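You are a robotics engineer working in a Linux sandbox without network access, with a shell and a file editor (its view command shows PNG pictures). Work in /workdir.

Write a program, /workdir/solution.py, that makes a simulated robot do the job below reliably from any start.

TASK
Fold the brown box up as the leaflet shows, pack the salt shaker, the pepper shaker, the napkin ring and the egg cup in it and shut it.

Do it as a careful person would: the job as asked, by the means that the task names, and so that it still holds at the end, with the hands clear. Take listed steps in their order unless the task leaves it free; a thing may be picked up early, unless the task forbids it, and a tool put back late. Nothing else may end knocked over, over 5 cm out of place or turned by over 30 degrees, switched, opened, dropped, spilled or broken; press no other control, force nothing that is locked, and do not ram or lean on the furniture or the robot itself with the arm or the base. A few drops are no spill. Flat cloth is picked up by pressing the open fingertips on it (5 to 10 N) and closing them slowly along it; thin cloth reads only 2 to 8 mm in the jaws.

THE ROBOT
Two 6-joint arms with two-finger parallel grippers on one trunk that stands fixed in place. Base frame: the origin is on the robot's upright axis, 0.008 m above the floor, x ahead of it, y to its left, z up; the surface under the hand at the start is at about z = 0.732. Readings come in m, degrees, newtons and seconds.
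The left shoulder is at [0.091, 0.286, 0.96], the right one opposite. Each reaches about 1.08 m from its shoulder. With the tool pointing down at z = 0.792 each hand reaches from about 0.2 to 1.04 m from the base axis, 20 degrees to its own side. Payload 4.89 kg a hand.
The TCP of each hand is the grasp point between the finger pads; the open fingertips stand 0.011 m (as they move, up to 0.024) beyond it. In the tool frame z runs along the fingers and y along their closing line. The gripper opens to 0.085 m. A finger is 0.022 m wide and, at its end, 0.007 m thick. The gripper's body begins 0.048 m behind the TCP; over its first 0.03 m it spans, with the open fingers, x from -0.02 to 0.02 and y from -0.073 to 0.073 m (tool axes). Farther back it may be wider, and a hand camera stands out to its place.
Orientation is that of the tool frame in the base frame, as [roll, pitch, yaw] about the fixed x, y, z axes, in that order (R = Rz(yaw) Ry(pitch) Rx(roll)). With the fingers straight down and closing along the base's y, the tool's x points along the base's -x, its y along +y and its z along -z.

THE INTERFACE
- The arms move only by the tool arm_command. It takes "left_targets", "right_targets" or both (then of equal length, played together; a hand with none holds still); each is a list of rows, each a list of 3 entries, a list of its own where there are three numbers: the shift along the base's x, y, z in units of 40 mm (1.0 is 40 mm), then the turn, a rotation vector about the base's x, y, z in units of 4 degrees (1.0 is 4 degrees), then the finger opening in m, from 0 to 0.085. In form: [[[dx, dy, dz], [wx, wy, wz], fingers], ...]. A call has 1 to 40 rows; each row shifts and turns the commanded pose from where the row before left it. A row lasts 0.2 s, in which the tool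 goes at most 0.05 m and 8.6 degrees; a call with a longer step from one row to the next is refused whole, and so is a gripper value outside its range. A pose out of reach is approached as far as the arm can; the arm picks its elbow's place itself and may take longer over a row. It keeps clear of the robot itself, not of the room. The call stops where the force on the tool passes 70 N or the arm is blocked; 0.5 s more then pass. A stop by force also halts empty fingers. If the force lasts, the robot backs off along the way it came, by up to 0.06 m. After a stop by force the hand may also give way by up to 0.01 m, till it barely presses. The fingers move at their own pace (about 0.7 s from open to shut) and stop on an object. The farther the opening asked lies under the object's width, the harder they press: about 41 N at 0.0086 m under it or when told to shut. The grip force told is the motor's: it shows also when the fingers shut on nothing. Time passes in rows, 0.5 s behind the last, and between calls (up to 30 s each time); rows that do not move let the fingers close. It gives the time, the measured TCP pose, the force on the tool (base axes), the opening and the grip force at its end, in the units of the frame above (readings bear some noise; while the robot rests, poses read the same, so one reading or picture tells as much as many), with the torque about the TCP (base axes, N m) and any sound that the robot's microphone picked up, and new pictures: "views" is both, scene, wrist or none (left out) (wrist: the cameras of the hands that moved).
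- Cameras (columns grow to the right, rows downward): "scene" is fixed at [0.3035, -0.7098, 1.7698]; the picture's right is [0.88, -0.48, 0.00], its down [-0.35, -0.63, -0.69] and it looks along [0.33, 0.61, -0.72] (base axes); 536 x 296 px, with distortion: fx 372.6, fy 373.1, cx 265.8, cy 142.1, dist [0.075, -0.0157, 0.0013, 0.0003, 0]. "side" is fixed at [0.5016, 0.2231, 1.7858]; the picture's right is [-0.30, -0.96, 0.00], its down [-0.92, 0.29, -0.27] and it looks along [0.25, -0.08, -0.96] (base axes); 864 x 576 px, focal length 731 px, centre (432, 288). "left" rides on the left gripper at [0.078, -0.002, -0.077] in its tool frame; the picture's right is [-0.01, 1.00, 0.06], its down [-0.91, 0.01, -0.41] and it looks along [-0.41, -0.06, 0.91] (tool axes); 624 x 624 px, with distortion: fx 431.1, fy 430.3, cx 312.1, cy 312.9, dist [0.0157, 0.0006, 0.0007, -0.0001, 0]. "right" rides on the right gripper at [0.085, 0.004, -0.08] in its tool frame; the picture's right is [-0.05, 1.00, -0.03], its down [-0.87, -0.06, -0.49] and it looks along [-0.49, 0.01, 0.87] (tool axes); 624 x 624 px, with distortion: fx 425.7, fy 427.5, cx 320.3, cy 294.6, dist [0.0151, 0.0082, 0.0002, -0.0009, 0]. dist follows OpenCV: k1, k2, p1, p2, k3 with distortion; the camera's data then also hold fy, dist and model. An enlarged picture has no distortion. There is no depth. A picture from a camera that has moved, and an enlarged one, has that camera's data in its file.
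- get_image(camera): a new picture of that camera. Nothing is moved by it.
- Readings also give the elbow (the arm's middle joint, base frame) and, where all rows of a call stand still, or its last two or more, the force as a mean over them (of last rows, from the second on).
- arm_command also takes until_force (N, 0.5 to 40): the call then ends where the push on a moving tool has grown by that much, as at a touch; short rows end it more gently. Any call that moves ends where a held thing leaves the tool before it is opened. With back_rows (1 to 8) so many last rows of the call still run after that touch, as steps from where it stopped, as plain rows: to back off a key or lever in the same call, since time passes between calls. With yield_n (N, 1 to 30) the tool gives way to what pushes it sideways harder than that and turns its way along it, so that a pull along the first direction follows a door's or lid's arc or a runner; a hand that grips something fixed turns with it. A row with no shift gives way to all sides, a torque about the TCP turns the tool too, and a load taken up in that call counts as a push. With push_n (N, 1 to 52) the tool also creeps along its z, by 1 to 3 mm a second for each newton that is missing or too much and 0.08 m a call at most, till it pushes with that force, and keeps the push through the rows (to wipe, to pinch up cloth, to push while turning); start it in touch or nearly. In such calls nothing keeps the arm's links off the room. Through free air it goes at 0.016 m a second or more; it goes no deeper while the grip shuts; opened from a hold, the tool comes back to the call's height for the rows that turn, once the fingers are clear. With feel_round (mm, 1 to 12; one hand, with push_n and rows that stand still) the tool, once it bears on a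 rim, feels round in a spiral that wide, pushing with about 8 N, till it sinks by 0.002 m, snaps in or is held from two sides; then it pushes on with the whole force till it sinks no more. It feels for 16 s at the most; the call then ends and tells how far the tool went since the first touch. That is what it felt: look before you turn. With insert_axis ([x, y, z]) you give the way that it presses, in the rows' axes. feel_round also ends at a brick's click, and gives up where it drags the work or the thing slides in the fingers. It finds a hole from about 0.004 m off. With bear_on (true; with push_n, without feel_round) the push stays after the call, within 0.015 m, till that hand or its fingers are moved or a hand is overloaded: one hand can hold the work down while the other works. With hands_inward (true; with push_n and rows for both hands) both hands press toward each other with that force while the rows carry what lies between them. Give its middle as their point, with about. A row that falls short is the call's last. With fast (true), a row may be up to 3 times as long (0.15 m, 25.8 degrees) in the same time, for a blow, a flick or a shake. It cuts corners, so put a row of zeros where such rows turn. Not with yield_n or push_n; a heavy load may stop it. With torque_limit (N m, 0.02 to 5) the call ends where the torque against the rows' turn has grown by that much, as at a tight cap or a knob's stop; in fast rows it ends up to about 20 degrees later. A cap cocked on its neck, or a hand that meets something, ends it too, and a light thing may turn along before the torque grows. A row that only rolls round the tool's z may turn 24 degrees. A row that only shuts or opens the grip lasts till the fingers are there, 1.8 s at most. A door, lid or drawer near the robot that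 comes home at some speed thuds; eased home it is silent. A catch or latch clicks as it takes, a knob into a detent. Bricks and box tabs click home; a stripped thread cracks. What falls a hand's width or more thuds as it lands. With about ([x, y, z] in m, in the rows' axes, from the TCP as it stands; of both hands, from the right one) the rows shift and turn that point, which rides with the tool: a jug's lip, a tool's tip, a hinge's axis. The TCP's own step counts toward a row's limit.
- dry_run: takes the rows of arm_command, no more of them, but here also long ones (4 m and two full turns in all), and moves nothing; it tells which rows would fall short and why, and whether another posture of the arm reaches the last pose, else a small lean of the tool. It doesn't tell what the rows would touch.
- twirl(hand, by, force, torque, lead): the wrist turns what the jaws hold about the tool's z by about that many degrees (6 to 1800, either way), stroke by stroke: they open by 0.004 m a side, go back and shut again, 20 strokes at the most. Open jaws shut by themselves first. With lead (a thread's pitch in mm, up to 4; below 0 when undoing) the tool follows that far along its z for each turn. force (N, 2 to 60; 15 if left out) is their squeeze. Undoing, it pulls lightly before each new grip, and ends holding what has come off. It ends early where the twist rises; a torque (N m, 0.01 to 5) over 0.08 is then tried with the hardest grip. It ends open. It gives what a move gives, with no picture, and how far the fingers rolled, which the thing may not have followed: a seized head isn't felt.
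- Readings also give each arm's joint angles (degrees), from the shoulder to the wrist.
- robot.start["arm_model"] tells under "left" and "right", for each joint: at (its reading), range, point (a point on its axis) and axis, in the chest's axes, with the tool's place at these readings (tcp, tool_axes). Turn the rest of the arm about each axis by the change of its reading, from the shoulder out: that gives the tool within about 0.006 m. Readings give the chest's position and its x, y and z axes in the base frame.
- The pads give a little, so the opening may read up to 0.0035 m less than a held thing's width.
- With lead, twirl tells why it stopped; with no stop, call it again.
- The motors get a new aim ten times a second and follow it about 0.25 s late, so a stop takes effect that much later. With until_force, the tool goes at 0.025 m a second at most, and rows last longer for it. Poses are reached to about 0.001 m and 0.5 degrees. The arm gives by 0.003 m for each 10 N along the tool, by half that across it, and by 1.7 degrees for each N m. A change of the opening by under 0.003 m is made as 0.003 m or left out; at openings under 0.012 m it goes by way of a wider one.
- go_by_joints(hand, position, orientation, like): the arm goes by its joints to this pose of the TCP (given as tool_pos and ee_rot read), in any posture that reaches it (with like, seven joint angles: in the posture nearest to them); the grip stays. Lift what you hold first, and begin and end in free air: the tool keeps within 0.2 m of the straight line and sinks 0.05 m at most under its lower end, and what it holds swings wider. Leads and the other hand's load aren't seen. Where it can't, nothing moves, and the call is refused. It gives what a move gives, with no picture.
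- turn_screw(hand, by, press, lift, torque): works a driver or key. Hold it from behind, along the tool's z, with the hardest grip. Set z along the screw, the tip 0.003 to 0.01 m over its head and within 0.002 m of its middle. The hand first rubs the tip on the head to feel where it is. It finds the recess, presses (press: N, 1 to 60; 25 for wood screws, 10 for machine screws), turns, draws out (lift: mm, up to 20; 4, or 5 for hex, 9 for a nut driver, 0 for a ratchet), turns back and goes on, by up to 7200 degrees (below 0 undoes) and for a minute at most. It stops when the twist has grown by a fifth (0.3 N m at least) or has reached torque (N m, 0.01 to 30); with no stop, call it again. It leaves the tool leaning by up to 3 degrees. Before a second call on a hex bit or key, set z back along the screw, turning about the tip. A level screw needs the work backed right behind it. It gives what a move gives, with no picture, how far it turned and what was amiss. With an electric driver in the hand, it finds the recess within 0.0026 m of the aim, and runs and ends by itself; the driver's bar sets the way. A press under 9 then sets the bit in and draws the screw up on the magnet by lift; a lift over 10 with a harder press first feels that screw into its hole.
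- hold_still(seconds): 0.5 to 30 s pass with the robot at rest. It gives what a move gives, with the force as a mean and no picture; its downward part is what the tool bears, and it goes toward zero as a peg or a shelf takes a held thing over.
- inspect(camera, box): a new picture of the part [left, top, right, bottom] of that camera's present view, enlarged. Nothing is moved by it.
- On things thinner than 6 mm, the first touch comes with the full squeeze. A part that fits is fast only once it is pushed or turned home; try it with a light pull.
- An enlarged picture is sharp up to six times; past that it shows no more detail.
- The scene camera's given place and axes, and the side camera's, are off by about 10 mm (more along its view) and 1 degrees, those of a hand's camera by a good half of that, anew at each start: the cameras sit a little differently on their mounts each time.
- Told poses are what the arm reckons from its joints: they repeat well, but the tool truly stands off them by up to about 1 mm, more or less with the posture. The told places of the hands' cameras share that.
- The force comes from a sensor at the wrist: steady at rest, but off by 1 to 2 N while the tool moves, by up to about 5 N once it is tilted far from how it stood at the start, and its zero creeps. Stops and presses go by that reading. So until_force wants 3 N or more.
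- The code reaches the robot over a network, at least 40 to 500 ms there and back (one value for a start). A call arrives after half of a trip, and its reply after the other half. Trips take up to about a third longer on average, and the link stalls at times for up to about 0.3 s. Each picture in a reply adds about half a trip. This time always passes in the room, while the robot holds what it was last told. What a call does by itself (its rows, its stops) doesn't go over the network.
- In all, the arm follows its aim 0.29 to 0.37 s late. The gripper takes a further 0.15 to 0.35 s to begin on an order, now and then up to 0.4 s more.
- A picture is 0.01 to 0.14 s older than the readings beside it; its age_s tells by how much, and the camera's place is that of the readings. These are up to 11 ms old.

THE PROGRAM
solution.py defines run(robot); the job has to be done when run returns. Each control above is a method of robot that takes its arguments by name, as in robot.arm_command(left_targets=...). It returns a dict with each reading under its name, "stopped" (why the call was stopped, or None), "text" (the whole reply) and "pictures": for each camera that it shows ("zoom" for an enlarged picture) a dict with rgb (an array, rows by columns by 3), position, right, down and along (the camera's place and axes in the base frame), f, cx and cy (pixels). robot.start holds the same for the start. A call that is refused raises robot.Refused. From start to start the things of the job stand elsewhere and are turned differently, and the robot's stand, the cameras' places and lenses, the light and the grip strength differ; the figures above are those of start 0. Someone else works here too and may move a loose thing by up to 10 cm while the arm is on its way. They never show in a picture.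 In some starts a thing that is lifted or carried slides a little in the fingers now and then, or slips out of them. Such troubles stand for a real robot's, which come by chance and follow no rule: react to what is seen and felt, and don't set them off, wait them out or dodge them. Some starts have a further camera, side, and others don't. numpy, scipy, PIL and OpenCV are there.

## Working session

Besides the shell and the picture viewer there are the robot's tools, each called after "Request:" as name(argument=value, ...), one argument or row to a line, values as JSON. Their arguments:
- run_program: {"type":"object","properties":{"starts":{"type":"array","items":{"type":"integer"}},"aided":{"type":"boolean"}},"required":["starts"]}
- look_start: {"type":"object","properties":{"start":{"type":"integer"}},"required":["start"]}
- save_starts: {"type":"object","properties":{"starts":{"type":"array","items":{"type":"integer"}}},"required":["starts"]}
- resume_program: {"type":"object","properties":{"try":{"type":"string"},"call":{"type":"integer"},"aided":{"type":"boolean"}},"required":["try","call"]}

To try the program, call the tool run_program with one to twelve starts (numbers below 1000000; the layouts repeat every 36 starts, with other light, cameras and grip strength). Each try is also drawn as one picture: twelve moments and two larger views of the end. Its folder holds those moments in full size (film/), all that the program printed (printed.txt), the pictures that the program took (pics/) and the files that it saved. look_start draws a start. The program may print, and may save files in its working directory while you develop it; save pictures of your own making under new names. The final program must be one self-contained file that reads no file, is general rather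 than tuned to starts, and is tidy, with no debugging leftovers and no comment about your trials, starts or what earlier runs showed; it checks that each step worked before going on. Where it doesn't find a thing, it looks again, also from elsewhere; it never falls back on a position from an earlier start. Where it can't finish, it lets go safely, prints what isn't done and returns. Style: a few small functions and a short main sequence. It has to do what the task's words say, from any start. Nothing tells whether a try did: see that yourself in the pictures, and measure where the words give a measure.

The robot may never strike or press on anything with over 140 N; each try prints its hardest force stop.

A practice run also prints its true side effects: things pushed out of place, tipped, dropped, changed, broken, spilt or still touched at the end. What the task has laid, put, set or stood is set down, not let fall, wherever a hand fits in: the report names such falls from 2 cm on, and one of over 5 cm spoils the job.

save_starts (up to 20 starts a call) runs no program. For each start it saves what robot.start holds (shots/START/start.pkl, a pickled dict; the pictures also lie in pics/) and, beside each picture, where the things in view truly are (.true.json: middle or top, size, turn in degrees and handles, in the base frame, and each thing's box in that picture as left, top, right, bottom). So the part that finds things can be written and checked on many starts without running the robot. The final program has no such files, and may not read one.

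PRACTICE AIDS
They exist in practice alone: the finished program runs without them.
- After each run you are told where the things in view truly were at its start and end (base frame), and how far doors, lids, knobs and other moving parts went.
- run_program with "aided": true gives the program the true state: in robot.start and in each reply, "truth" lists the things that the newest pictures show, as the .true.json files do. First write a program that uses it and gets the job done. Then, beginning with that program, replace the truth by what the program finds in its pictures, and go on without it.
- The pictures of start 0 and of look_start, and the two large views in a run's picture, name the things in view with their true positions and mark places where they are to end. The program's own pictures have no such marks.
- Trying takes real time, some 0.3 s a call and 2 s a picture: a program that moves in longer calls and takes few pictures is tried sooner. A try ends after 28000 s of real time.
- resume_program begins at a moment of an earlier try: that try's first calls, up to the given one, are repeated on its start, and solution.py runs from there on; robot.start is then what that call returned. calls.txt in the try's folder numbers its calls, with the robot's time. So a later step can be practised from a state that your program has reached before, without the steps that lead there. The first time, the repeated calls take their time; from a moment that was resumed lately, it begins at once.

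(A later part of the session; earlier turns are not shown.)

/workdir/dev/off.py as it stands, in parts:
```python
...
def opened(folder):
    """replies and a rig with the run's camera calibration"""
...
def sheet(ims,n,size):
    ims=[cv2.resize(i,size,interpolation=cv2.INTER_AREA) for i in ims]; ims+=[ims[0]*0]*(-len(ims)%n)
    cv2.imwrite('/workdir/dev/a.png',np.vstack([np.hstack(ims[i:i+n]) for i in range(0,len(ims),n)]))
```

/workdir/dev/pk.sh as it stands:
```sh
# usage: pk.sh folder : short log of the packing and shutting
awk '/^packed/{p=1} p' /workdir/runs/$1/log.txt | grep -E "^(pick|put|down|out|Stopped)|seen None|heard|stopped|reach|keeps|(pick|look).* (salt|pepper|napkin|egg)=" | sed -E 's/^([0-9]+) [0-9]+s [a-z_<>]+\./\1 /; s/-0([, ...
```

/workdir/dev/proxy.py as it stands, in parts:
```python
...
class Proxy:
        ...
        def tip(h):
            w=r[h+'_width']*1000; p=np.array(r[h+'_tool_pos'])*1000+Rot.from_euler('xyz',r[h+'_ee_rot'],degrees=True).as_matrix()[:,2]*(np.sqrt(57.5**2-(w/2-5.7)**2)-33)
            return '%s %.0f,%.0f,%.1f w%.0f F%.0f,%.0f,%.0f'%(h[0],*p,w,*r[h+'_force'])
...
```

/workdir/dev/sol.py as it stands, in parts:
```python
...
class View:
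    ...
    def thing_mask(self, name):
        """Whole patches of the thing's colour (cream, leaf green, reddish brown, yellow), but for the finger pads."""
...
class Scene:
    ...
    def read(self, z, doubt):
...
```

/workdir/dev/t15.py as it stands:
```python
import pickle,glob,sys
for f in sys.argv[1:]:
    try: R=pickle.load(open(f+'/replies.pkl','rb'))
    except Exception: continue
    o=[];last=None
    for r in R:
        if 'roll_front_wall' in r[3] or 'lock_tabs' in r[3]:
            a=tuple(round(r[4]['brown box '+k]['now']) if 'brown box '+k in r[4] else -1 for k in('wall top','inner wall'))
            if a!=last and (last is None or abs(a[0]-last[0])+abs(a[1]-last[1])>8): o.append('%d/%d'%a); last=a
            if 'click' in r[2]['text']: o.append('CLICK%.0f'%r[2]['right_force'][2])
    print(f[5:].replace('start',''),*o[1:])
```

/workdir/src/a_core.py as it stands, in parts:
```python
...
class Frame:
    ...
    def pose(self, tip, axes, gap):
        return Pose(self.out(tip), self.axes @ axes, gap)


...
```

Request:
run_program(
  starts=[143,10,0,138,113,115,140,123,127,134],
  aided=true,
)

```text
start 143: the program ran to its end; ended at 820 s after 408 calls; force stops 0; side effects: none; picture: runs/042_start143/film.png
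truly, at the start (base frame, m): brown box middle [0.601, 0.023, 0.732], turned 139.0 degrees; salt shaker middle [0.781, 0.382, 0.75], turned -145.0 degrees; brown box inside top [0.6, 0.021, 0.733], turned 139.0 degrees; pepper shaker middle [0.79, 0.159, 0.75], turned -132.0 degrees; napkin ring middle [0.82, 0.29, 0.745], turned -78.0 degrees; egg cup middle [0.684, 0.357, 0.749], turned -57.0 degrees; brown box back wall middle [0.527, -0.063, 0.732], turned to -0.0 degrees (shut 90.0, open 0.0); brown box left back ear middle [0.617, -0.14, 0.732], turned to 0.0 degrees (shut 90.0, open 0.0); brown box left side middle [0.691, -0.055, 0.732], turned to 0.0 degrees (shut 90.0, open 0.0); brown box lid middle [0.456, -0.144, 0.732], turned to 0.0 degrees (shut 90.0, open 0.0); brown box right back ear middle [0.439, 0.015, 0.732], turned to 0.0 degrees (shut 90.0, open 0.0); brown box left lid wing middle [0.535, -0.218, 0.732], turned to 0.0 degrees (shut 90.0, open 0.0); brown box right side middle [0.512, 0.1, 0.732], turned to 0.0 degrees (shut 90.0, open 0.0); brown box right front ear middle [0.586, 0.185, 0.732], turned to -0.0 degrees (shut 90.0, open 0.0); brown box right lid wing middle [0.373, -0.076, 0.732], turned to 0.0 degrees (shut 90.0, open 0.0); brown box front wall middle [0.676, 0.108, 0.732], turned to -0.0 degrees (shut 90.0, open 0.0)
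truly, at the end (base frame, m): brown box middle [0.561, -0.004, 0.732], turned 89.0 degrees; salt shaker middle [0.581, -0.04, 0.753], turned -156.0 degrees; brown box inside top [0.559, -0.004, 0.733], turned 89.0 degrees; pepper shaker middle [0.584, 0.031, 0.753], turned 177.0 degrees; napkin ring middle [0.52, -0.039, 0.748], turned -44.0 degrees; egg cup middle [0.52, 0.032, 0.752], turned -27.0 degrees; brown box right lid wing middle [0.558, 0.081, 0.764], turned to 96.2 degrees (shut 90.0, open 0.0); brown box left lid wing middle [0.557, -0.089, 0.764], turned to 95.8 degrees (shut 90.0, open 0.0); brown box right side middle [0.562, 0.087, 0.758], turned to 89.9 degrees (shut 90.0, open 0.0); brown box left side middle [0.56, -0.096, 0.758], turned to 89.3 degrees (shut 90.0, open 0.0); brown box lid middle [0.554, -0.004, 0.785], turned to 92.1 degrees (shut 90.0, open 0.0); brown box right back ear middle [0.478, 0.059, 0.758], turned to 89.5 degrees (shut 90.0, open 0.0); brown box left back ear middle [0.477, -0.066, 0.758], turned to 89.6 degrees (shut 90.0, open 0.0); brown box back wall middle [0.473, -0.003, 0.758], turned to 87.6 degrees (shut 90.0, open 0.0); brown box wall top middle [0.645, -0.005, 0.785], turned to 78.8 degrees (shut 90.0, open 0.0); brown box right front ear middle [0.645, 0.057, 0.758], turned to 89.6 degrees (shut 90.0, open 0.0)
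truly, parts that move: brown box back wall turns from 90 (shut) to 0 (open) degrees: -0 at the start, -0.7 to 90.5 on the way, 87.6 at the end; brown box left back ear turns from 90 (shut) to 0 (open) degrees: 0 at the start, -36.8 to 146.7 on the way, 89.6 at the end; brown box left side turns from 90 (shut) to 0 (open) degrees: 0 at the start, 0 to 148.8 on the way, 89.3 at the end; brown box lid turns from 90 (shut) to 0 (open) degrees: 0 at the start, -1.8 to 92.1 on the way, 92.1 at the end; brown box right back ear turns from 90 (shut) to 0 (open) degrees: 0 at the start, -39 to 145.5 on the way, 89.5 at the end; brown box left lid wing turns from 90 (shut) to 0 (open) degrees: 0 at the start, 0 to 161.1 on the way, 95.8 at the end; brown box right side turns from 90 (shut) to 0 (open) degrees: 0 at the start, 0 to 149.4 on the way, 89.9 at the end; brown box right front ear turns from 90 (shut) to 0 (open) degrees: -0 at the start, -39.1 to 143.9 on the way, 89.6 at the end

start 10: the program ran to its end; ended at 837 s after 384 calls; force stops 0; side effects: none; picture: runs/042_start10/film.png
truly, at the start (base frame, m): brown box middle [0.663, 0.088, 0.738], turned 66.0 degrees; salt shaker middle [0.807, 0.335, 0.758], turned -12.0 degrees; brown box inside top [0.661, 0.089, 0.74], turned 66.0 degrees; pepper shaker middle [1.06, 0.265, 0.758], turned -127.0 degrees; napkin ring middle [0.75, 0.354, 0.751], turned 154.0 degrees; egg cup middle [0.629, 0.345, 0.756], turned 65.0 degrees; brown box right lid wing middle [0.501, 0.278, 0.738], turned to 0.0 degrees (shut 90.0, open 0.0); brown box right back ear middle [0.608, 0.242, 0.738], turned to 0.0 degrees (shut 90.0, open 0.0); brown box lid middle [0.46, 0.178, 0.738], turned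 to -0.0 degrees (shut 90.0, open 0.0); brown box lid flap middle [0.366, 0.221, 0.738], turned to -0.0 degrees (shut 90.0, open 0.0); brown box left side middle [0.615, -0.02, 0.738], turned to 0.0 degrees (shut 90.0, open 0.0); brown box back wall middle [0.559, 0.135, 0.738], turned to -0.0 degrees (shut 90.0, open 0.0); brown box left back ear middle [0.512, 0.026, 0.738], turned to 0.0 degrees (shut 90.0, open 0.0); brown box right side middle [0.711, 0.196, 0.738], turned to -0.0 degrees (shut 90.0, open 0.0); brown box left front ear middle [0.717, -0.065, 0.738], turned to -0.0 degrees (shut 90.0, open 0.0); brown box left lid wing middle [0.414, 0.082, 0.738], turned to 0.0 degrees (shut 90.0, open 0.0)
truly, at the end (base frame, m): brown box middle [0.566, -0.001, 0.738], turned 90.0 degrees; salt shaker middle [0.588, -0.037, 0.761], turned -62.0 degrees; brown box inside top [0.564, -0.001, 0.74], turned 90.0 degrees; pepper shaker middle [0.529, -0.035, 0.761], turned 102.0 degrees; napkin ring middle [0.586, 0.036, 0.754], turned 113.0 degrees; egg cup middle [0.526, 0.035, 0.759], turned 67.0 degrees; brown box left lid wing middle [0.561, -0.085, 0.768], turned to 97.9 degrees (shut 90.0, open 0.0); brown box right lid wing middle [0.562, 0.084, 0.768], turned to 95.6 degrees (shut 90.0, open 0.0); brown box left side middle [0.565, -0.093, 0.765], turned to 89.6 degrees (shut 90.0, open 0.0); brown box right side middle [0.567, 0.09, 0.765], turned to 90.1 degrees (shut 90.0, open 0.0); brown box left back ear middle [0.482, -0.063, 0.765], turned to 89.7 degrees (shut 90.0, open 0.0); brown box lid middle [0.559, -0.001, 0.789], turned to 93.9 degrees (shut 90.0, open 0.0); brown box right back ear middle [0.483, 0.062, 0.765], turned to 89.5 degrees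 (shut 90.0, open 0.0); brown box back wall middle [0.478, 0.0, 0.765], turned to 87.8 degrees (shut 90.0, open 0.0); brown box left front ear middle [0.649, -0.064, 0.765], turned to 89.6 degrees (shut 90.0, open 0.0); brown box wall top middle [0.649, -0.002, 0.792], turned to 79.0 degrees (shut 90.0, open 0.0)
truly, parts that move: brown box right lid wing turns from 90 (shut) to 0 (open) degrees: 0 at the start, 0 to 160.1 on the way, 95.6 at the end; brown box right back ear turns from 90 (shut) to 0 (open) degrees: 0 at the start, -40.9 to 146.9 on the way, 89.5 at the end; brown box lid turns from 90 (shut) to 0 (open) degrees: -0 at the start, -1.8 to 93.9 on the way, 93.9 at the end; brown box lid flap turns from 90 (shut) to 0 (open) degrees: -0 at the start, -0 to 102.6 on the way, 85.9 at the end; brown box left side turns from 90 (shut) to 0 (open) degrees: 0 at the start, 0 to 150 on the way, 89.6 at the end; brown box back wall turns from 90 (shut) to 0 (open) degrees: -0 at the start, -0.7 to 90.5 on the way, 87.8 at the end; brown box left back ear turns from 90 (shut) to 0 (open) degrees: 0 at the start, -41.5 to 144.9 on the way, 89.7 at the end; brown box right side turns from 90 (shut) to 0 (open) degrees: -0 at the start, -0 to 149.8 on the way, 90.1 at the end

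start 0: the program ran to its end; ended at 1045 s after 509 calls; force stops 0; side effects: none; picture: runs/042_start0/film.png
truly, at the start (base frame, m): brown box middle [0.678, 0.05, 0.733], turned 131.0 degrees; salt shaker middle [0.945, 0.232, 0.752], turned 50.0 degrees; brown box inside top [0.677, 0.049, 0.735], turned 131.0 degrees; pepper shaker middle [1.005, 0.279, 0.752], turned -73.0 degrees; napkin ring middle [0.899, 0.373, 0.746], turned 93.0 degrees; egg cup middle [0.862, 0.454, 0.751], turned 172.0 degrees; brown box lid middle [0.51, -0.094, 0.733], turned to 0.0 degrees (shut 90.0, open 0.0); brown box back wall middle [0.592, -0.024, 0.733], turned to -0.0 degrees (shut 90.0, open 0.0); brown box left lid wing middle [0.577, -0.178, 0.733], turned to 0.0 degrees (shut 90.0, open 0.0); brown box left back ear middle [0.669, -0.113, 0.733], turned to 0.0 degrees (shut 90.0, open 0.0); brown box right lid wing middle [0.437, -0.014, 0.733], turned to 0.0 degrees (shut 90.0, open 0.0); brown box right back ear middle [0.516, 0.067, 0.733], turned to 0.0 degrees (shut 90.0, open 0.0); brown box lid flap middle [0.431, -0.161, 0.733], turned to 0.0 degrees (shut 90.0, open 0.0); brown box left side middle [0.755, -0.04, 0.733], turned to 0.0 degrees (shut 90.0, open 0.0); brown box right side middle [0.601, 0.14, 0.733], turned to 0.0 degrees (shut 90.0, open 0.0); brown box front wall middle [0.764, 0.124, 0.733], turned to -0.0 degrees (shut 90.0, open 0.0)
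truly, at the end (base frame, m): brown box middle [0.565, -0.001, 0.733], turned 87.0 degrees; salt shaker middle [0.59, 0.032, 0.755], turned 49.0 degrees; brown box inside top [0.563, -0.001, 0.735], turned 87.0 degrees; pepper shaker middle [0.593, -0.048, 0.755], turned -100.0 degrees; napkin ring middle [0.899, 0.373, 0.746], turned 93.0 degrees; egg cup middle [0.862, 0.454, 0.751], turned 172.0 degrees; brown box left lid wing middle [0.357, -0.074, 0.811], turned to 94.7 degrees (shut 90.0, open 0.0); brown box right lid wing middle [0.367, 0.096, 0.811], turned to 95.9 degrees (shut 90.0, open 0.0); brown box left side middle [0.56, -0.093, 0.76], turned to 88.7 degrees (shut 90.0, open 0.0); brown box left back ear middle [0.476, -0.058, 0.761], turned to 86.3 degrees (shut 90.0, open 0.0); brown box right side middle [0.57, 0.091, 0.76], turned to 90.0 degrees (shut 90.0, open 0.0); brown box right back ear middle [0.484, 0.066, 0.76], turned to 86.4 degrees (shut 90.0, open 0.0); brown box wall top middle [0.648, -0.006, 0.787], turned to 79.1 degrees (shut 90.0, open 0.0); brown box left front ear middle [0.645, -0.068, 0.761], turned to 89.6 degrees (shut 90.0, open 0.0); brown box right front ear middle [0.652, 0.056, 0.76], turned to 89.6 degrees (shut 90.0, open 0.0); brown box lid flap middle [0.28, 0.016, 0.846], turned to 57.1 degrees (shut 90.0, open 0.0)
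truly, parts that move: brown box lid turns from 90 (shut) to 0 (open) degrees: 0 at the start, -1.3 to 1.1 on the way, -1.3 at the end; brown box back wall turns from 90 (shut) to 0 (open) degrees: -0 at the start, -1.7 to 88.4 on the way, 25.8 at the end; brown box left lid wing turns from 90 (shut) to 0 (open) degrees: 0 at the start, 0 to 158.4 on the way, 94.7 at the end; brown box left back ear turns from 90 (shut) to 0 (open) degrees: 0 at the start, -34.2 to 147.2 on the way, 86.3 at the end; brown box right lid wing turns from 90 (shut) to 0 (open) degrees: 0 at the start, 0 to 160.5 on the way, 95.9 at the end; brown box right back ear turns from 90 (shut) to 0 (open) degrees: 0 at the start, -46.7 to 147.2 on the way, 86.4 at the end; brown box lid flap turns from 90 (shut) to 0 (open) degrees: 0 at the start, 0 to 100 on the way, 57.1 at the end; brown box left side turns from 90 (shut) to 0 (open) degrees: 0 at the start, 0 to 148.2 on the way, 88.7 at the end

start 138: the program ran to its end; ended at 802 s after 354 calls; force stops 0; side effects: none; picture: runs/042_start138/film.png
truly, at the start (base frame, m): brown box middle [0.8, -0.103, 0.74], turned 165.0 degrees; salt shaker middle [0.939, 0.167, 0.76], turned -115.0 degrees; brown box inside top [0.799, -0.105, 0.742], turned 165.0 degrees; pepper shaker middle [0.866, 0.284, 0.76], turned -157.0 degrees; napkin ring middle [1.041, 0.118, 0.753], turned 62.0 degrees; egg cup middle [0.68, 0.21, 0.76], turned -93.0 degrees; brown box right back ear middle [0.657, -0.183, 0.74], turned to 0.0 degrees (shut 90.0, open 0.0); brown box right lid wing middle [0.639, -0.294, 0.74], turned to 0.0 degrees (shut 90.0, open 0.0); brown box back wall middle [0.771, -0.213, 0.74], turned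 to -0.0 degrees (shut 90.0, open 0.0); brown box right side middle [0.685, -0.074, 0.74], turned to 0.0 degrees (shut 90.0, open 0.0); brown box lid middle [0.744, -0.318, 0.74], turned to 0.0 degrees (shut 90.0, open 0.0); brown box lid flap middle [0.718, -0.418, 0.74], turned to 0.0 degrees (shut 90.0, open 0.0); brown box left lid wing middle [0.847, -0.348, 0.74], turned to 0.0 degrees (shut 90.0, open 0.0); brown box left back ear middle [0.886, -0.242, 0.74], turned to 0.0 degrees (shut 90.0, open 0.0); brown box right front ear middle [0.714, 0.035, 0.74], turned to -0.0 degrees (shut 90.0, open 0.0); brown box left side middle [0.914, -0.133, 0.74], turned to 0.0 degrees (shut 90.0, open 0.0)
truly, at the end (base frame, m): brown box middle [0.58, -0.043, 0.74], turned 86.0 degrees; salt shaker middle [0.599, -0.078, 0.763], turned -134.0 degrees; brown box inside top [0.578, -0.043, 0.742], turned 86.0 degrees; pepper shaker middle [0.543, -0.006, 0.763], turned -127.0 degrees; napkin ring middle [1.078, 0.177, 0.753], turned 66.0 degrees; egg cup middle [0.68, 0.21, 0.76], turned -93.0 degrees; brown box right side middle [0.586, 0.048, 0.767], turned to 90.1 degrees (shut 90.0, open 0.0); brown box right back ear middle [0.499, 0.025, 0.767], turned to 86.2 degrees (shut 90.0, open 0.0); brown box right front ear middle [0.667, 0.013, 0.767], turned to 89.6 degrees (shut 90.0, open 0.0); brown box wall top middle [0.663, -0.049, 0.794], turned to 78.9 degrees (shut 90.0, open 0.0); brown box right lid wing middle [0.382, 0.055, 0.816], turned to 95.9 degrees (shut 90.0, open 0.0); brown box inner wall middle [0.659, -0.048, 0.769], turned to 100.2 degrees (shut 90.0, open 0.0); brown box front wall middle [0.666, -0.049, 0.767], turned to 89.6 degrees (shut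 90.0, open 0.0); brown box back wall middle [0.469, -0.036, 0.752], turned to 25.0 degrees (shut 90.0, open 0.0); brown box lid middle [0.371, -0.029, 0.796], turned to -1.1 degrees (shut 90.0, open 0.0); brown box left back ear middle [0.49, -0.1, 0.768], turned to 85.6 degrees (shut 90.0, open 0.0)
truly, parts that move: brown box right back ear turns from 90 (shut) to 0 (open) degrees: 0 at the start, -36.5 to 146.9 on the way, 86.2 at the end; brown box right lid wing turns from 90 (shut) to 0 (open) degrees: 0 at the start, 0 to 160.4 on the way, 95.9 at the end; brown box back wall turns from 90 (shut) to 0 (open) degrees: -0 at the start, -1 to 85.7 on the way, 25 at the end; brown box right side turns from 90 (shut) to 0 (open) degrees: 0 at the start, 0 to 148.8 on the way, 90.1 at the end; brown box lid turns from 90 (shut) to 0 (open) degrees: 0 at the start, -1.1 to 3.7 on the way, -1.1 at the end; brown box lid flap turns from 90 (shut) to 0 (open) degrees: 0 at the start, 0 to 102.4 on the way, 58.6 at the end; brown box left lid wing turns from 90 (shut) to 0 (open) degrees: 0 at the start, 0 to 160.6 on the way, 96 at the end; brown box left back ear turns from 90 (shut) to 0 (open) degrees: 0 at the start, -39.8 to 146.1 on the way, 85.6 at the end

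start 113: the program ran to its end; ended at 1149 s after 522 calls; force stops 0; side effects: none; picture: runs/042_start113/film.png
truly, at the start (base frame, m): brown box middle [0.648, 0.269, 0.746], turned 170.0 degrees; salt shaker middle [0.802, 0.488, 0.763], turned -60.0 degrees; brown box inside top [0.648, 0.268, 0.747], turned 170.0 degrees; pepper shaker middle [0.702, 0.61, 0.763], turned 131.0 degrees; napkin ring middle [0.701, 0.508, 0.758], turned -49.0 degrees; egg cup middle [0.537, 0.498, 0.763], turned 115.0 degrees; brown box right lid wing middle [0.505, 0.065, 0.746], turned to 0.0 degrees (shut 90.0, open 0.0); brown box lid middle [0.612, 0.051, 0.746], turned to 0.0 degrees (shut 90.0, open 0.0); brown box back wall middle [0.63, 0.158, 0.746], turned to -0.0 degrees (shut 90.0, open 0.0); brown box lid flap middle [0.595, -0.051, 0.746], turned to 0.0 degrees (shut 90.0, open 0.0); brown box right back ear middle [0.513, 0.178, 0.746], turned to 0.0 degrees (shut 90.0, open 0.0); brown box left lid wing middle [0.717, 0.03, 0.746], turned to 0.0 degrees (shut 90.0, open 0.0); brown box right front ear middle [0.551, 0.4, 0.746], turned to -0.0 degrees (shut 90.0, open 0.0); brown box left back ear middle [0.746, 0.139, 0.746], turned to 0.0 degrees (shut 90.0, open 0.0); brown box right side middle [0.532, 0.289, 0.746], turned to 0.0 degrees (shut 90.0, open 0.0); brown box left side middle [0.765, 0.25, 0.746], turned to 0.0 degrees (shut 90.0, open 0.0)
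truly, at the end (base frame, m): brown box middle [0.56, 0.006, 0.746], turned 91.0 degrees; salt shaker middle [0.802, 0.488, 0.763], turned -60.0 degrees; brown box inside top [0.558, 0.006, 0.747], turned 91.0 degrees; pepper shaker middle [0.702, 0.61, 0.763], turned 131.0 degrees; napkin ring middle [0.701, 0.508, 0.758], turned -49.0 degrees; egg cup middle [0.537, 0.498, 0.763], turned 115.0 degrees; brown box right lid wing middle [0.354, 0.086, 0.822], turned to 96.6 degrees (shut 90.0, open 0.0); brown box left lid wing middle [0.358, -0.083, 0.822], turned to 96.4 degrees (shut 90.0, open 0.0); brown box right side middle [0.558, 0.098, 0.773], turned to 90.2 degrees (shut 90.0, open 0.0); brown box right back ear middle [0.474, 0.066, 0.772], turned to 86.5 degrees (shut 90.0, open 0.0); brown box left side middle [0.562, -0.086, 0.773], turned to 88.7 degrees (shut 90.0, open 0.0); brown box wall top middle [0.644, 0.008, 0.8], turned to 79.0 degrees (shut 90.0, open 0.0); brown box left back ear middle [0.476, -0.058, 0.773], turned to 85.9 degrees (shut 90.0, open 0.0); brown box right front ear middle [0.642, 0.07, 0.772], turned to 89.6 degrees (shut 90.0, open 0.0); brown box left front ear middle [0.645, -0.055, 0.773], turned to 89.6 degrees (shut 90.0, open 0.0); brown box lid middle [0.351, 0.002, 0.802], turned to -1.2 degrees (shut 90.0, open 0.0)
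truly, parts that move: brown box right lid wing turns from 90 (shut) to 0 (open) degrees: 0 at the start, 0 to 161.4 on the way, 96.6 at the end; brown box lid turns from 90 (shut) to 0 (open) degrees: 0 at the start, -1.2 to 2.6 on the way, -1.2 at the end; brown box back wall turns from 90 (shut) to 0 (open) degrees: -0 at the start, -1.2 to 85.7 on the way, 25.4 at the end; brown box lid flap turns from 90 (shut) to 0 (open) degrees: 0 at the start, 0 to 101.4 on the way, 58.2 at the end; brown box right back ear turns from 90 (shut) to 0 (open) degrees: 0 at the start, -43.3 to 147 on the way, 86.5 at the end; brown box left lid wing turns from 90 (shut) to 0 (open) degrees: 0 at the start, 0 to 161.2 on the way, 96.4 at the end; brown box right front ear turns from 90 (shut) to 0 (open) degrees: -0 at the start, -43.3 to 142.9 on the way, 89.6 at the end; brown box left back ear turns from 90 (shut) to 0 (open) degrees: 0 at the start, -34.5 to 146.6 on the way, 85.9 at the end

start 115: the program ran to its end; ended at 1056 s after 562 calls; force stops 0; side effects: none; picture: runs/042_start115/film.png
truly, at the start (base frame, m): brown box middle [0.784, -0.114, 0.741], turned 159.0 degrees; salt shaker middle [0.598, 0.16, 0.758], turned 77.0 degrees; brown box inside top [0.784, -0.115, 0.742], turned 159.0 degrees; pepper shaker middle [0.787, 0.12, 0.758], turned -67.0 degrees; napkin ring middle [0.738, 0.335, 0.753], turned 117.0 degrees; egg cup middle [0.782, 0.286, 0.759], turned 126.0 degrees; brown box right back ear middle [0.634, -0.177, 0.741], turned to 0.0 degrees (shut 90.0, open 0.0); brown box right side middle [0.674, -0.072, 0.741], turned to 0.0 degrees (shut 90.0, open 0.0); brown box back wall middle [0.744, -0.22,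 0.741], turned to -0.0 degrees (shut 90.0, open 0.0); brown box right lid wing middle [0.604, -0.286, 0.741], turned to 0.0 degrees (shut 90.0, open 0.0); brown box lid middle [0.706, -0.321, 0.741], turned to 0.0 degrees (shut 90.0, open 0.0); brown box right front ear middle [0.714, 0.033, 0.741], turned to -0.0 degrees (shut 90.0, open 0.0); brown box front wall middle [0.824, -0.008, 0.741], turned to -0.0 degrees (shut 90.0, open 0.0); brown box left back ear middle [0.855, -0.261, 0.741], turned to 0.0 degrees (shut 90.0, open 0.0); brown box left side middle [0.895, -0.156, 0.741], turned to 0.0 degrees (shut 90.0, open 0.0); brown box wall top middle [0.835, 0.02, 0.741], turned to -0.0 degrees (shut 90.0, open 0.0)
truly, at the end (base frame, m): brown box middle [0.555, -0.044, 0.741], turned 86.0 degrees; salt shaker middle [0.575, -0.08, 0.761], turned 114.0 degrees; brown box inside top [0.553, -0.043, 0.742], turned 86.0 degrees; pepper shaker middle [0.577, -0.012, 0.761], turned -176.0 degrees; napkin ring middle [0.738, 0.335, 0.753], turned 117.0 degrees; egg cup middle [0.782, 0.286, 0.759], turned 126.0 degrees; brown box right lid wing middle [0.36, 0.057, 0.819], turned to 96.1 degrees (shut 90.0, open 0.0); brown box left lid wing middle [0.347, -0.113, 0.819], turned to 94.9 degrees (shut 90.0, open 0.0); brown box left side middle [0.548, -0.135, 0.767], turned to 88.7 degrees (shut 90.0, open 0.0); brown box left back ear middle [0.465, -0.1, 0.768], turned to 86.1 degrees (shut 90.0, open 0.0); brown box right side middle [0.562, 0.048, 0.767], turned to 90.0 degrees (shut 90.0, open 0.0); brown box right back ear middle [0.475, 0.025, 0.767], turned to 86.3 degrees (shut 90.0, open 0.0); brown box wall top middle [0.638, -0.05, 0.794], turned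 to 79.0 degrees (shut 90.0, open 0.0); brown box left front ear middle [0.633, -0.112, 0.768], turned to 89.6 degrees (shut 90.0, open 0.0); brown box lid flap middle [0.271, -0.022, 0.855], turned to 57.8 degrees (shut 90.0, open 0.0); brown box lid middle [0.348, -0.028, 0.799], turned to -1.1 degrees (shut 90.0, open 0.0)
truly, parts that move: brown box right back ear turns from 90 (shut) to 0 (open) degrees: 0 at the start, -41.6 to 147.1 on the way, 86.3 at the end; brown box right side turns from 90 (shut) to 0 (open) degrees: 0 at the start, 0 to 150 on the way, 90 at the end; brown box back wall turns from 90 (shut) to 0 (open) degrees: -0 at the start, -1.5 to 87.8 on the way, 26.2 at the end; brown box right lid wing turns from 90 (shut) to 0 (open) degrees: 0 at the start, 0 to 160.7 on the way, 96.1 at the end; brown box lid turns from 90 (shut) to 0 (open) degrees: 0 at the start, -1.1 to 1.8 on the way, -1.1 at the end; brown box right front ear turns from 90 (shut) to 0 (open) degrees: -0 at the start, -41.6 to 143.6 on the way, 89.6 at the end; brown box front wall turns from 90 (shut) to 0 (open) degrees: -0 at the start, -0 to 90.6 on the way, 89.6 at the end; brown box left back ear turns from 90 (shut) to 0 (open) degrees: 0 at the start, -31.5 to 147.2 on the way, 86.1 at the end

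start 140: the program ran to its end; ended at 799 s after 393 calls; force stops 0; side effects: none; picture: runs/042_start140/film.png
truly, at the start (base frame, m): brown box middle [0.723, -0.089, 0.747], turned 175.0 degrees; salt shaker middle [0.781, 0.384, 0.766], turned -108.0 degrees; brown box inside top [0.723, -0.09, 0.748], turned 175.0 degrees; pepper shaker middle [0.818, 0.199, 0.766], turned 136.0 degrees; napkin ring middle [0.945, 0.261, 0.76], turned 40.0 degrees; egg cup middle [0.639, 0.168, 0.764], turned 56.0 degrees; brown box right back ear middle [0.595, -0.19, 0.747], turned to 0.0 degrees (shut 90.0, open 0.0); brown box right side middle [0.606, -0.078, 0.747], turned to 0.0 degrees (shut 90.0, open 0.0); brown box right lid wing middle [0.596, -0.303, 0.747], turned to 0.0 degrees (shut 90.0, open 0.0); brown box back wall middle [0.713, -0.201, 0.747], turned to -0.0 degrees (shut 90.0, open 0.0); brown box right front ear middle [0.616, 0.034, 0.747], turned to -0.0 degrees (shut 90.0, open 0.0); brown box lid middle [0.703, -0.309, 0.747], turned to 0.0 degrees (shut 90.0, open 0.0); brown box front wall middle [0.734, 0.024, 0.747], turned to -0.0 degrees (shut 90.0, open 0.0); brown box lid flap middle [0.694, -0.412, 0.747], turned to 0.0 degrees (shut 90.0, open 0.0); brown box wall top middle [0.736, 0.054, 0.747], turned to -0.0 degrees (shut 90.0, open 0.0); brown box left back ear middle [0.83, -0.211, 0.747], turned to 0.0 degrees (shut 90.0, open 0.0)
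truly, at the end (base frame, m): brown box middle [0.559, -0.026, 0.747], turned 86.0 degrees; salt shaker middle [0.58, 0.006, 0.769], turned -109.0 degrees; brown box inside top [0.558, -0.026, 0.748], turned 86.0 degrees; pepper shaker middle [0.578, -0.061, 0.769], turned 176.0 degrees; napkin ring middle [0.521, 0.012, 0.763], turned 109.0 degrees; egg cup middle [0.518, -0.058, 0.767], turned 56.0 degrees; brown box left lid wing middle [0.549, -0.11, 0.778], turned to 97.2 degrees (shut 90.0, open 0.0); brown box right lid wing middle [0.562, 0.059, 0.778], turned to 96.5 degrees (shut 90.0, open 0.0); brown box left side middle [0.553, -0.117, 0.774], turned to 89.5 degrees (shut 90.0, open 0.0); brown box right side middle [0.566, 0.065, 0.774], turned to 90.4 degrees (shut 90.0, open 0.0); brown box right back ear middle [0.481, 0.042, 0.773], turned to 89.5 degrees (shut 90.0, open 0.0); brown box lid middle [0.552, -0.025, 0.798], turned to 93.5 degrees (shut 90.0, open 0.0); brown box left back ear middle [0.472, -0.082, 0.774], turned to 89.5 degrees (shut 90.0, open 0.0); brown box left front ear middle [0.638, -0.094, 0.774], turned to 89.6 degrees (shut 90.0, open 0.0); brown box wall top middle [0.643, -0.032, 0.801], turned to 78.7 degrees (shut 90.0, open 0.0); brown box back wall middle [0.472, -0.019, 0.774], turned to 87.7 degrees (shut 90.0, open 0.0)
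truly, parts that move: brown box right back ear turns from 90 (shut) to 0 (open) degrees: 0 at the start, -40.7 to 146.2 on the way, 89.5 at the end; brown box right side turns from 90 (shut) to 0 (open) degrees: 0 at the start, 0 to 149.8 on the way, 90.4 at the end; brown box right lid wing turns from 90 (shut) to 0 (open) degrees: 0 at the start, 0 to 161.7 on the way, 96.5 at the end; brown box back wall turns from 90 (shut) to 0 (open) degrees: -0 at the start, -0.9 to 90.5 on the way, 87.7 at the end; brown box right front ear turns from 90 (shut) to 0 (open) degrees: -0 at the start, -40.7 to 144.5 on the way, 89.6 at the end; brown box lid turns from 90 (shut) to 0 (open) degrees: 0 at the start, -1.7 to 93.5 on the way, 93.5 at the end; brown box front wall turns from 90 (shut) to 0 (open) degrees: -0 at the start, -0 to 90.7 on the way, 89.6 at the end; brown box lid flap turns from 90 (shut) to 0 (open) degrees: 0 at the start, 0 to 101.3 on the way, 86.4 at the end

start 123: the program ran to its end; ended at 937 s after 385 calls; force stops 0; side effects: none; picture: runs/042_start123/film.png
truly, at the start (base frame, m): brown box middle [0.63, 0.132, 0.739], turned 138.0 degrees; salt shaker middle [0.572, 0.329, 0.757], turned 169.0 degrees; brown box inside top [0.628, 0.131, 0.741], turned 138.0 degrees; pepper shaker middle [0.564, 0.424, 0.757], turned 114.0 degrees; napkin ring middle [0.671, 0.454, 0.752], turned 76.0 degrees; egg cup middle [0.792, 0.341, 0.756], turned 43.0 degrees; brown box left lid wing middle [0.56, -0.107, 0.739], turned to 0.0 degrees (shut 90.0, open 0.0); brown box lid middle [0.482, -0.033, 0.739], turned to 0.0 degrees (shut 90.0, open 0.0); brown box back wall middle [0.554, 0.048, 0.739], turned to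 -0.0 degrees (shut 90.0, open 0.0); brown box left back ear middle [0.643, -0.03, 0.739], turned to 0.0 degrees (shut 90.0, open 0.0); brown box lid flap middle [0.413, -0.11, 0.739], turned to 0.0 degrees (shut 90.0, open 0.0); brown box right lid wing middle [0.4, 0.036, 0.739], turned to 0.0 degrees (shut 90.0, open 0.0); brown box left side middle [0.718, 0.053, 0.739], turned to 0.0 degrees (shut 90.0, open 0.0); brown box right back ear middle [0.467, 0.127, 0.739], turned to 0.0 degrees (shut 90.0, open 0.0); brown box right side middle [0.541, 0.211, 0.739], turned to 0.0 degrees (shut 90.0, open 0.0); brown box left front ear middle [0.793, 0.137, 0.739], turned to -0.0 degrees (shut 90.0, open 0.0)
truly, at the end (base frame, m): brown box middle [0.575, 0.006, 0.739], turned 91.0 degrees; salt shaker middle [0.598, -0.03, 0.76], turned 130.0 degrees; brown box inside top [0.573, 0.006, 0.741], turned 91.0 degrees; pepper shaker middle [0.596, 0.04, 0.76], turned 134.0 degrees; napkin ring middle [0.534, 0.041, 0.755], turned 105.0 degrees; egg cup middle [0.537, -0.029, 0.759], turned 42.0 degrees; brown box right lid wing middle [0.57, 0.091, 0.771], turned to 95.4 degrees (shut 90.0, open 0.0); brown box left lid wing middle [0.572, -0.079, 0.771], turned to 95.7 degrees (shut 90.0, open 0.0); brown box right side middle [0.573, 0.097, 0.766], turned to 90.2 degrees (shut 90.0, open 0.0); brown box left side middle [0.576, -0.086, 0.766], turned to 89.4 degrees (shut 90.0, open 0.0); brown box left back ear middle [0.492, -0.058, 0.766], turned to 89.6 degrees (shut 90.0, open 0.0); brown box lid middle [0.567, 0.006, 0.792], turned to 92.9 degrees (shut 90.0, open 0.0); brown box right back ear middle [0.49, 0.067, 0.766], turned to 89.5 degrees (shut 90.0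, open 0.0); brown box back wall middle [0.487, 0.005, 0.766], turned to 87.7 degrees (shut 90.0, open 0.0); brown box wall top middle [0.658, 0.007, 0.793], turned to 79.1 degrees (shut 90.0, open 0.0); brown box right front ear middle [0.657, 0.069, 0.766], turned to 89.6 degrees (shut 90.0, open 0.0)
truly, parts that move: brown box left lid wing turns from 90 (shut) to 0 (open) degrees: 0 at the start, 0 to 161 on the way, 95.7 at the end; brown box lid turns from 90 (shut) to 0 (open) degrees: 0 at the start, -1.6 to 92.9 on the way, 92.9 at the end; brown box back wall turns from 90 (shut) to 0 (open) degrees: -0 at the start, -0.7 to 90.5 on the way, 87.7 at the end; brown box left back ear turns from 90 (shut) to 0 (open) degrees: 0 at the start, -28.7 to 145.9 on the way, 89.6 at the end; brown box lid flap turns from 90 (shut) to 0 (open) degrees: 0 at the start, 0 to 101 on the way, 86.9 at the end; brown box right lid wing turns from 90 (shut) to 0 (open) degrees: 0 at the start, 0 to 160.1 on the way, 95.4 at the end; brown box left side turns from 90 (shut) to 0 (open) degrees: 0 at the start, 0 to 147 on the way, 89.4 at the end; brown box right back ear turns from 90 (shut) to 0 (open) degrees: 0 at the start, -42.4 to 147.3 on the way, 89.5 at the end

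start 127: the program ran to its end; ended at 1084 s after 485 calls; force stops 0; side effects: none; picture: runs/042_start127/film.png
truly, at the start (base frame, m): brown box middle [0.599, -0.004, 0.74], turned 143.0 degrees; salt shaker middle [0.892, 0.31, 0.757], turned -21.0 degrees; brown box inside top [0.598, -0.005, 0.741], turned 143.0 degrees; pepper shaker middle [0.777, 0.231, 0.757], turned 156.0 degrees; napkin ring middle [0.745, 0.431, 0.752], turned 55.0 degrees; egg cup middle [0.638, 0.286, 0.758], turned 11.0 degrees; brown box back wall middle [0.531, -0.094, 0.74], turned to -0.0 degrees (shut 90.0, open 0.0); brown box left back ear middle [0.626, -0.164, 0.74], turned to 0.0 degrees (shut 90.0, open 0.0); brown box left side middle [0.694, -0.074, 0.74], turned to 0.0 degrees (shut 90.0, open 0.0); brown box left lid wing middle [0.551, -0.248, 0.74], turned to 0.0 degrees (shut 90.0, open 0.0); brown box lid middle [0.467, -0.181, 0.74], turned to 0.0 degrees (shut 90.0, open 0.0); brown box right back ear middle [0.437, -0.023, 0.74], turned to 0.0 degrees (shut 90.0, open 0.0); brown box right front ear middle [0.572, 0.157, 0.74], turned to -0.0 degrees (shut 90.0, open 0.0); brown box right side middle [0.504, 0.067, 0.74], turned to 0.0 degrees (shut 90.0, open 0.0); brown box right lid wing middle [0.378, -0.12, 0.74], turned to 0.0 degrees (shut 90.0, open 0.0); brown box left front ear middle [0.761, 0.016, 0.74], turned to -0.0 degrees (shut 90.0, open 0.0)
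truly, at the end (base frame, m): brown box middle [0.568, 0.002, 0.74], turned 88.0 degrees; salt shaker middle [0.588, 0.035, 0.76], turned -41.0 degrees; brown box inside top [0.566, 0.003, 0.741], turned 88.0 degrees; pepper shaker middle [0.589, -0.033, 0.76], turned -164.0 degrees; napkin ring middle [0.528, 0.039, 0.755], turned 104.0 degrees; egg cup middle [0.527, -0.032, 0.761], turned 11.0 degrees; brown box right lid wing middle [0.568, 0.087, 0.777], turned to 95.7 degrees (shut 90.0, open 0.0); brown box left lid wing middle [0.563, -0.082, 0.777], turned to 96.2 degrees (shut 90.0, open 0.0); brown box right side middle [0.571, 0.094, 0.766], turned to 90.1 degrees (shut 90.0, open 0.0); brown box lid middle [0.561, 0.003, 0.797], turned to 89.5 degrees (shut 90.0, open 0.0); brown box left side middle [0.565, -0.089, 0.766], turned to 89.0 degrees (shut 90.0, open 0.0); brown box right back ear middle [0.487, 0.067, 0.766], turned to 89.5 degrees (shut 90.0, open 0.0); brown box left back ear middle [0.483, -0.058, 0.767], turned to 89.4 degrees (shut 90.0, open 0.0); brown box back wall middle [0.48, 0.005, 0.766], turned to 87.4 degrees (shut 90.0, open 0.0); brown box wall top middle [0.652, 0.0, 0.793], turned to 79.5 degrees (shut 90.0, open 0.0); brown box right front ear middle [0.653, 0.062, 0.766], turned to 89.6 degrees (shut 90.0, open 0.0)
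truly, parts that move: brown box back wall turns from 90 (shut) to 0 (open) degrees: -0 at the start, -1.5 to 90.5 on the way, 87.4 at the end; brown box left back ear turns from 90 (shut) to 0 (open) degrees: 0 at the start, -37.8 to 147.7 on the way, 89.4 at the end; brown box left side turns from 90 (shut) to 0 (open) degrees: 0 at the start, 0 to 149.1 on the way, 89 at the end; brown box left lid wing turns from 90 (shut) to 0 (open) degrees: 0 at the start, 0 to 161.9 on the way, 96.2 at the end; brown box lid turns from 90 (shut) to 0 (open) degrees: 0 at the start, -1.6 to 89.5 on the way, 89.5 at the end; brown box right back ear turns from 90 (shut) to 0 (open) degrees: 0 at the start, -37 to 146.7 on the way, 89.5 at the end; brown box right front ear turns from 90 (shut) to 0 (open) degrees: -0 at the start, -37 to 143.9 on the way, 89.6 at the end; brown box right side turns from 90 (shut) to 0 (open) degrees: 0 at the start, 0 to 148.9 on the way, 90.1 at the end

start 134: the program ran to its end; ended at 828 s after 415 calls; force stops 0; side effects: none; picture: runs/042_start134/film.png
truly, at the start (base frame, m): brown box middle [0.563, -0.046, 0.749], turned 139.0 degrees; salt shaker middle [0.661, 0.229, 0.767], turned -75.0 degrees; brown box inside top [0.561, -0.047, 0.751], turned 139.0 degrees; pepper shaker middle [0.69, 0.369, 0.767], turned -68.0 degrees; napkin ring middle [0.589, 0.227, 0.763], turned -31.0 degrees; egg cup middle [0.821, 0.243, 0.769], turned 163.0 degrees; brown box left side middle [0.652, -0.123, 0.749], turned to 0.0 degrees (shut 90.0, open 0.0); brown box left back ear middle [0.579, -0.208, 0.749], turned to 0.0 degrees (shut 90.0, open 0.0); brown box left front ear middle [0.725, -0.037, 0.749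], turned to -0.0 degrees (shut 90.0, open 0.0); brown box back wall middle [0.489, -0.132, 0.749], turned to -0.0 degrees (shut 90.0, open 0.0); brown box front wall middle [0.636, 0.04, 0.749], turned to -0.0 degrees (shut 90.0, open 0.0); brown box left lid wing middle [0.498, -0.286, 0.749], turned to 0.0 degrees (shut 90.0, open 0.0); brown box wall top middle [0.656, 0.063, 0.749], turned to -0.0 degrees (shut 90.0, open 0.0); brown box right front ear middle [0.546, 0.116, 0.749], turned to -0.0 degrees (shut 90.0, open 0.0); brown box lid middle [0.419, -0.214, 0.749], turned to 0.0 degrees (shut 90.0, open 0.0); brown box inner wall middle [0.675, 0.085, 0.749], turned to -0.0 degrees (shut 90.0, open 0.0)
truly, at the end (base frame, m): brown box middle [0.565, -0.03, 0.749], turned 88.0 degrees; salt shaker middle [0.586, -0.064, 0.77], turned -35.0 degrees; brown box inside top [0.563, -0.03, 0.751], turned 88.0 degrees; pepper shaker middle [0.587, 0.004, 0.77], turned -119.0 degrees; napkin ring middle [0.52, -0.064, 0.766], turned -11.0 degrees; egg cup middle [0.525, 0.007, 0.772], turned 162.0 degrees; brown box left lid wing middle [0.558, -0.114, 0.78], turned to 96.5 degrees (shut 90.0, open 0.0); brown box right lid wing middle [0.564, 0.055, 0.78], turned to 96.0 degrees (shut 90.0, open 0.0); brown box left side middle [0.561, -0.121, 0.776], turned to 89.4 degrees (shut 90.0, open 0.0); brown box right side middle [0.568, 0.062, 0.776], turned to 89.8 degrees (shut 90.0, open 0.0); brown box lid middle [0.558, -0.03, 0.801], turned to 93.3 degrees (shut 90.0, open 0.0); brown box left back ear middle [0.479, -0.089, 0.776], turned to 89.5 degrees (shut 90.0, open 0.0); brown box right back ear middle [0.483, 0.035, 0.776], turned to 89.5 degrees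 (shut 90.0, open 0.0); brown box wall top middle [0.648, -0.033, 0.803], turned to 80.9 degrees (shut 90.0, open 0.0); brown box left front ear middle [0.646, -0.095, 0.776], turned to 89.6 degrees (shut 90.0, open 0.0); brown box back wall middle [0.477, -0.027, 0.776], turned to 87.7 degrees (shut 90.0, open 0.0)
truly, parts that move: brown box left side turns from 90 (shut) to 0 (open) degrees: 0 at the start, 0 to 147.6 on the way, 89.4 at the end; brown box left back ear turns from 90 (shut) to 0 (open) degrees: 0 at the start, -31.1 to 145.4 on the way, 89.5 at the end; brown box left front ear turns from 90 (shut) to 0 (open) degrees: -0 at the start, -31.1 to 142.8 on the way, 89.6 at the end; brown box back wall turns from 90 (shut) to 0 (open) degrees: -0 at the start, -0.5 to 90.5 on the way, 87.7 at the end; brown box front wall turns from 90 (shut) to 0 (open) degrees: -0 at the start, -0 to 90.5 on the way, 89.5 at the end; brown box left lid wing turns from 90 (shut) to 0 (open) degrees: 0 at the start, 0 to 161.9 on the way, 96.5 at the end; brown box wall top turns from 90 (shut) to 0 (open) degrees: -0 at the start, -0 to 82.6 on the way, 80.9 at the end; brown box right front ear turns from 90 (shut) to 0 (open) degrees: -0 at the start, -41.2 to 145.4 on the way, 89.6 at the end
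```

```bash
cd /workdir; python dev/t15.py runs/042* | sed -E 's/ [0-9]+\/[0-9]+ [0-9]+\/[0-9]+ [0-9]+\/[0-9]+//'; for s in 0 138 113 115 127; do echo == $s; sh dev/pk.sh 042_start$s | grep -v "^down\|set_gap" | uniq -c | cut -c5-130 | head -14; done
```

```text
042_0 44/47 40/78 40/89 40/101 43/109 42/119 48/122 57/122 64/115 76/104 81/100 CLICK27
042_10 24/66 24/95 24/105 27/115 34/122 46/123 58/121 70/110 79/101 CLICK28
042_113 27/65 29/91 28/101 30/112 29/122 42/123 58/122 68/112 76/104 CLICK28
042_115 22/69 23/97 23/107 32/115 33/124 42/123 58/122 67/113 77/104 CLICK33
042_123 20/73 20/98 20/110 30/117 31/125 41/124 58/122 63/116 76/104 CLICK29 81/100
042_127 19/75 18/101 18/110 22/116 38/118 34/123 48/123 57/122 62/118 68/112 78/102 CLICK40
042_134 49/42 42/76 41/89 42/101 45/107 42/117 49/122 58/121 70/110 80/100 CLICK25
042_138 28/64 31/88 30/96 29/105 36/114 37/124 46/121 58/122 63/116 78/102 CLICK31
042_140 25/66 28/91 27/100 28/112 34/116 37/123 48/122 58/121 66/114 79/102 CLICK30
042_143 42/48 42/74 41/84 41/94 44/107 40/119 49/122 58/121 66/114 78/103 CLICK31
== 0
  1 pick salt shaker [943.9 228.2 732.6] 40 5 12.3
  1 put [22. 35. 3.2] (40, 5) 6.0
  1 pick pepper shaker [1001.6 275.1 732.6] 340 25 6.5
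  1 put [ 31. -45.5 3.2] (310, 25) 5.8
  1 pick napkin ring [899.5 369. 732.6] 120 5 13.1
  1 seen None
  1 pick napkin ring [900. 369.5 732.2] 120 5 13.1
  1 seen None
  1 pick napkin ring [898.4 370.5 732.2] 120 5 13.1
  1 seen None
  1 pick napkin ring [898.8 369.8 732.2] 120 5 13.1
  1 seen None
  1 pick napkin ring [900. 370. 732.2] 120 5 13.1
  1 seen None
== 138
  1 pick salt shaker [944.8 164.2 738.8] 320 10 11.1
  1 put [ 22. -35. 3.2] (300, 10) 5.9
  1 pick pepper shaker [857.7 281.8 738.8] 110 20 9.3
  1 put [-38. 35. 3.2] (140, 20) 5.8
  1 pick napkin ring [1037.6 117. 738.8] 330 35 4.7
  1 342 pick l 1046,115,793.0 w62 F-1,0,-1 napkin=1078,177,753,66,0 
  1 pick napkin ring [1084.1 181.1 738.7] 180 0 -1000.0
  1  raise Failed(f"the {name} is out of reach")
  1 sol.Failed: the napkin ring is out of reach
  1 Stopped: the napkin ring is out of reach. Not done: packing, shutting the box.
== 113
  1 pick salt shaker [803. 480.1 744. ] 180 0 15.0
  1 seen None
  1 pick salt shaker [805.5 483.6 743.9] 180 0 15.0
  1 seen None
  1 pick salt shaker [804.9 483.7 743.9] 180 0 15.0
  1 seen None
  1 pick salt shaker [804.7 482.5 743.9] 180 0 15.0
  1 seen None
  1 pick salt shaker [805.1 483.1 743.9] 180 0 15.0
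  1 seen None
  1 pick salt shaker [805. 483.5 743.9] 180 0 15.0
  1 seen None
  1 pick salt shaker [804.9 482.4 743.9] 180 0 15.0
  1 seen None
== 115
  1 pick salt shaker [597.9 157.6 738.5] 180 0 15.0
  1 put [ 22. -35. 3.2] (220, 0) 5.8
  1 pick pepper shaker [785. 118.6 738.5] 180 0 15.0
  1 put [22. 35. 3.2] (220, 0) 5.8
  1 331 put l 761,105,832.6 w20 F0,1,0 pepper=817,63,759,136,170 stopped in row 7 (left hand): the held thing left the tool
  1 pick pepper shaker [820.3 59.4 739.6] 180 0 15.0
  1 356 pick l 822,61,794.7 w62 pepper=771,101,758,145,179 
  1 pick pepper shaker [773.7 102.5 739.6] 180 0 15.0
  1 put [22. 35. 3.2] (220, 0) 5.8
  1 pick napkin ring [739.2 335.6 739.6] 130 50 0.9
  1 seen None
  1 pick napkin ring [741. 337.2 739.6] 120 40 0.3
  1 seen None
  1 pick napkin ring [738.9 334.2 739.6] 130 50 0.5
== 127
  1 pick salt shaker [890.3 307.7 738. ] 160 5 13.5
  1 put [22. 35. 3.2] (140, 5) 5.9
  1 pick pepper shaker [775.3 227.2 738. ] 180 0 15.0
  1 put [ 22. -35. 3.2] (220, 0) 5.8
  1 pick napkin ring [745.4 421.2 738. ] 110 25 8.0
  1 seen None
  1 pick napkin ring [746.6 425.3 738.1] 110 25 8.0
  1 seen None
  1 pick napkin ring [745.6 420.7 738.1] 110 25 8.0
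  1 seen None
  1 pick napkin ring [745.1 416.7 738.1] 90 20 9.1
  1 put [-38. 35. 3.2] (140, 20) 5.7
  1 pick egg cup [639.5 284.1 738.1] 180 0 15.0
  1 seen None
```

```bash
cd /workdir/dev && cat > t14.py <<'E'
from off import *
ims=[]
for s,k,n in ((0,'napkin ring',0),(113,'salt shaker',0),(115,'napkin ring',0),(127,'napkin ring',0),(127,'egg cup',3)):
    R,rig,view,z=opened('042_start%d'%s)
    L=open('../runs/042_start%d/log.txt'%s).read().split('\n')
    i=[int(L[j-1].split()[0]) for j,l in enumerate(L) if l=='seen None'][n]
    v=view(i); im=v.picture['rgb'][...,::-1].copy()
    red,blue,light=v.colour; redness=red/v.arm.card_red
    m={"salt shaker": (abs(redness - 0.62) < 0.22) & (blue > -0.1) & (light > -0.1),"napkin ring": (redness > 1.3) & (blue > 0.05 - red),"egg cup": (redness > 0.7) & (blue < -0.1 - red) & (light > -0.9)}[k]
    ims.append(im); o=im.copy(); o[m>0]=(255,255,0); o[v.thing_mask(k)>0]=(255,0,255); ims.append(o)
    print(s,i,v.pose.tip[2]-z,v.arm.card_red,R[i][4][k]['centre'])
sheet(ims,4,(330,330))
E
python t14.py
```

```text
0 331 100.0676301789673 0.4706041 [0.899, 0.373, 0.746]
113 312 13.963972113927525 0.40454626 [0.802, 0.488, 0.763]
115 384 103.247173645879 0.4929945 [0.738, 0.335, 0.753]
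127 336 11.127793978606064 0.38888836 [0.745, 0.431, 0.752]
127 429 19.263830952533795 0.38888836 [0.638, 0.286, 0.758]
```

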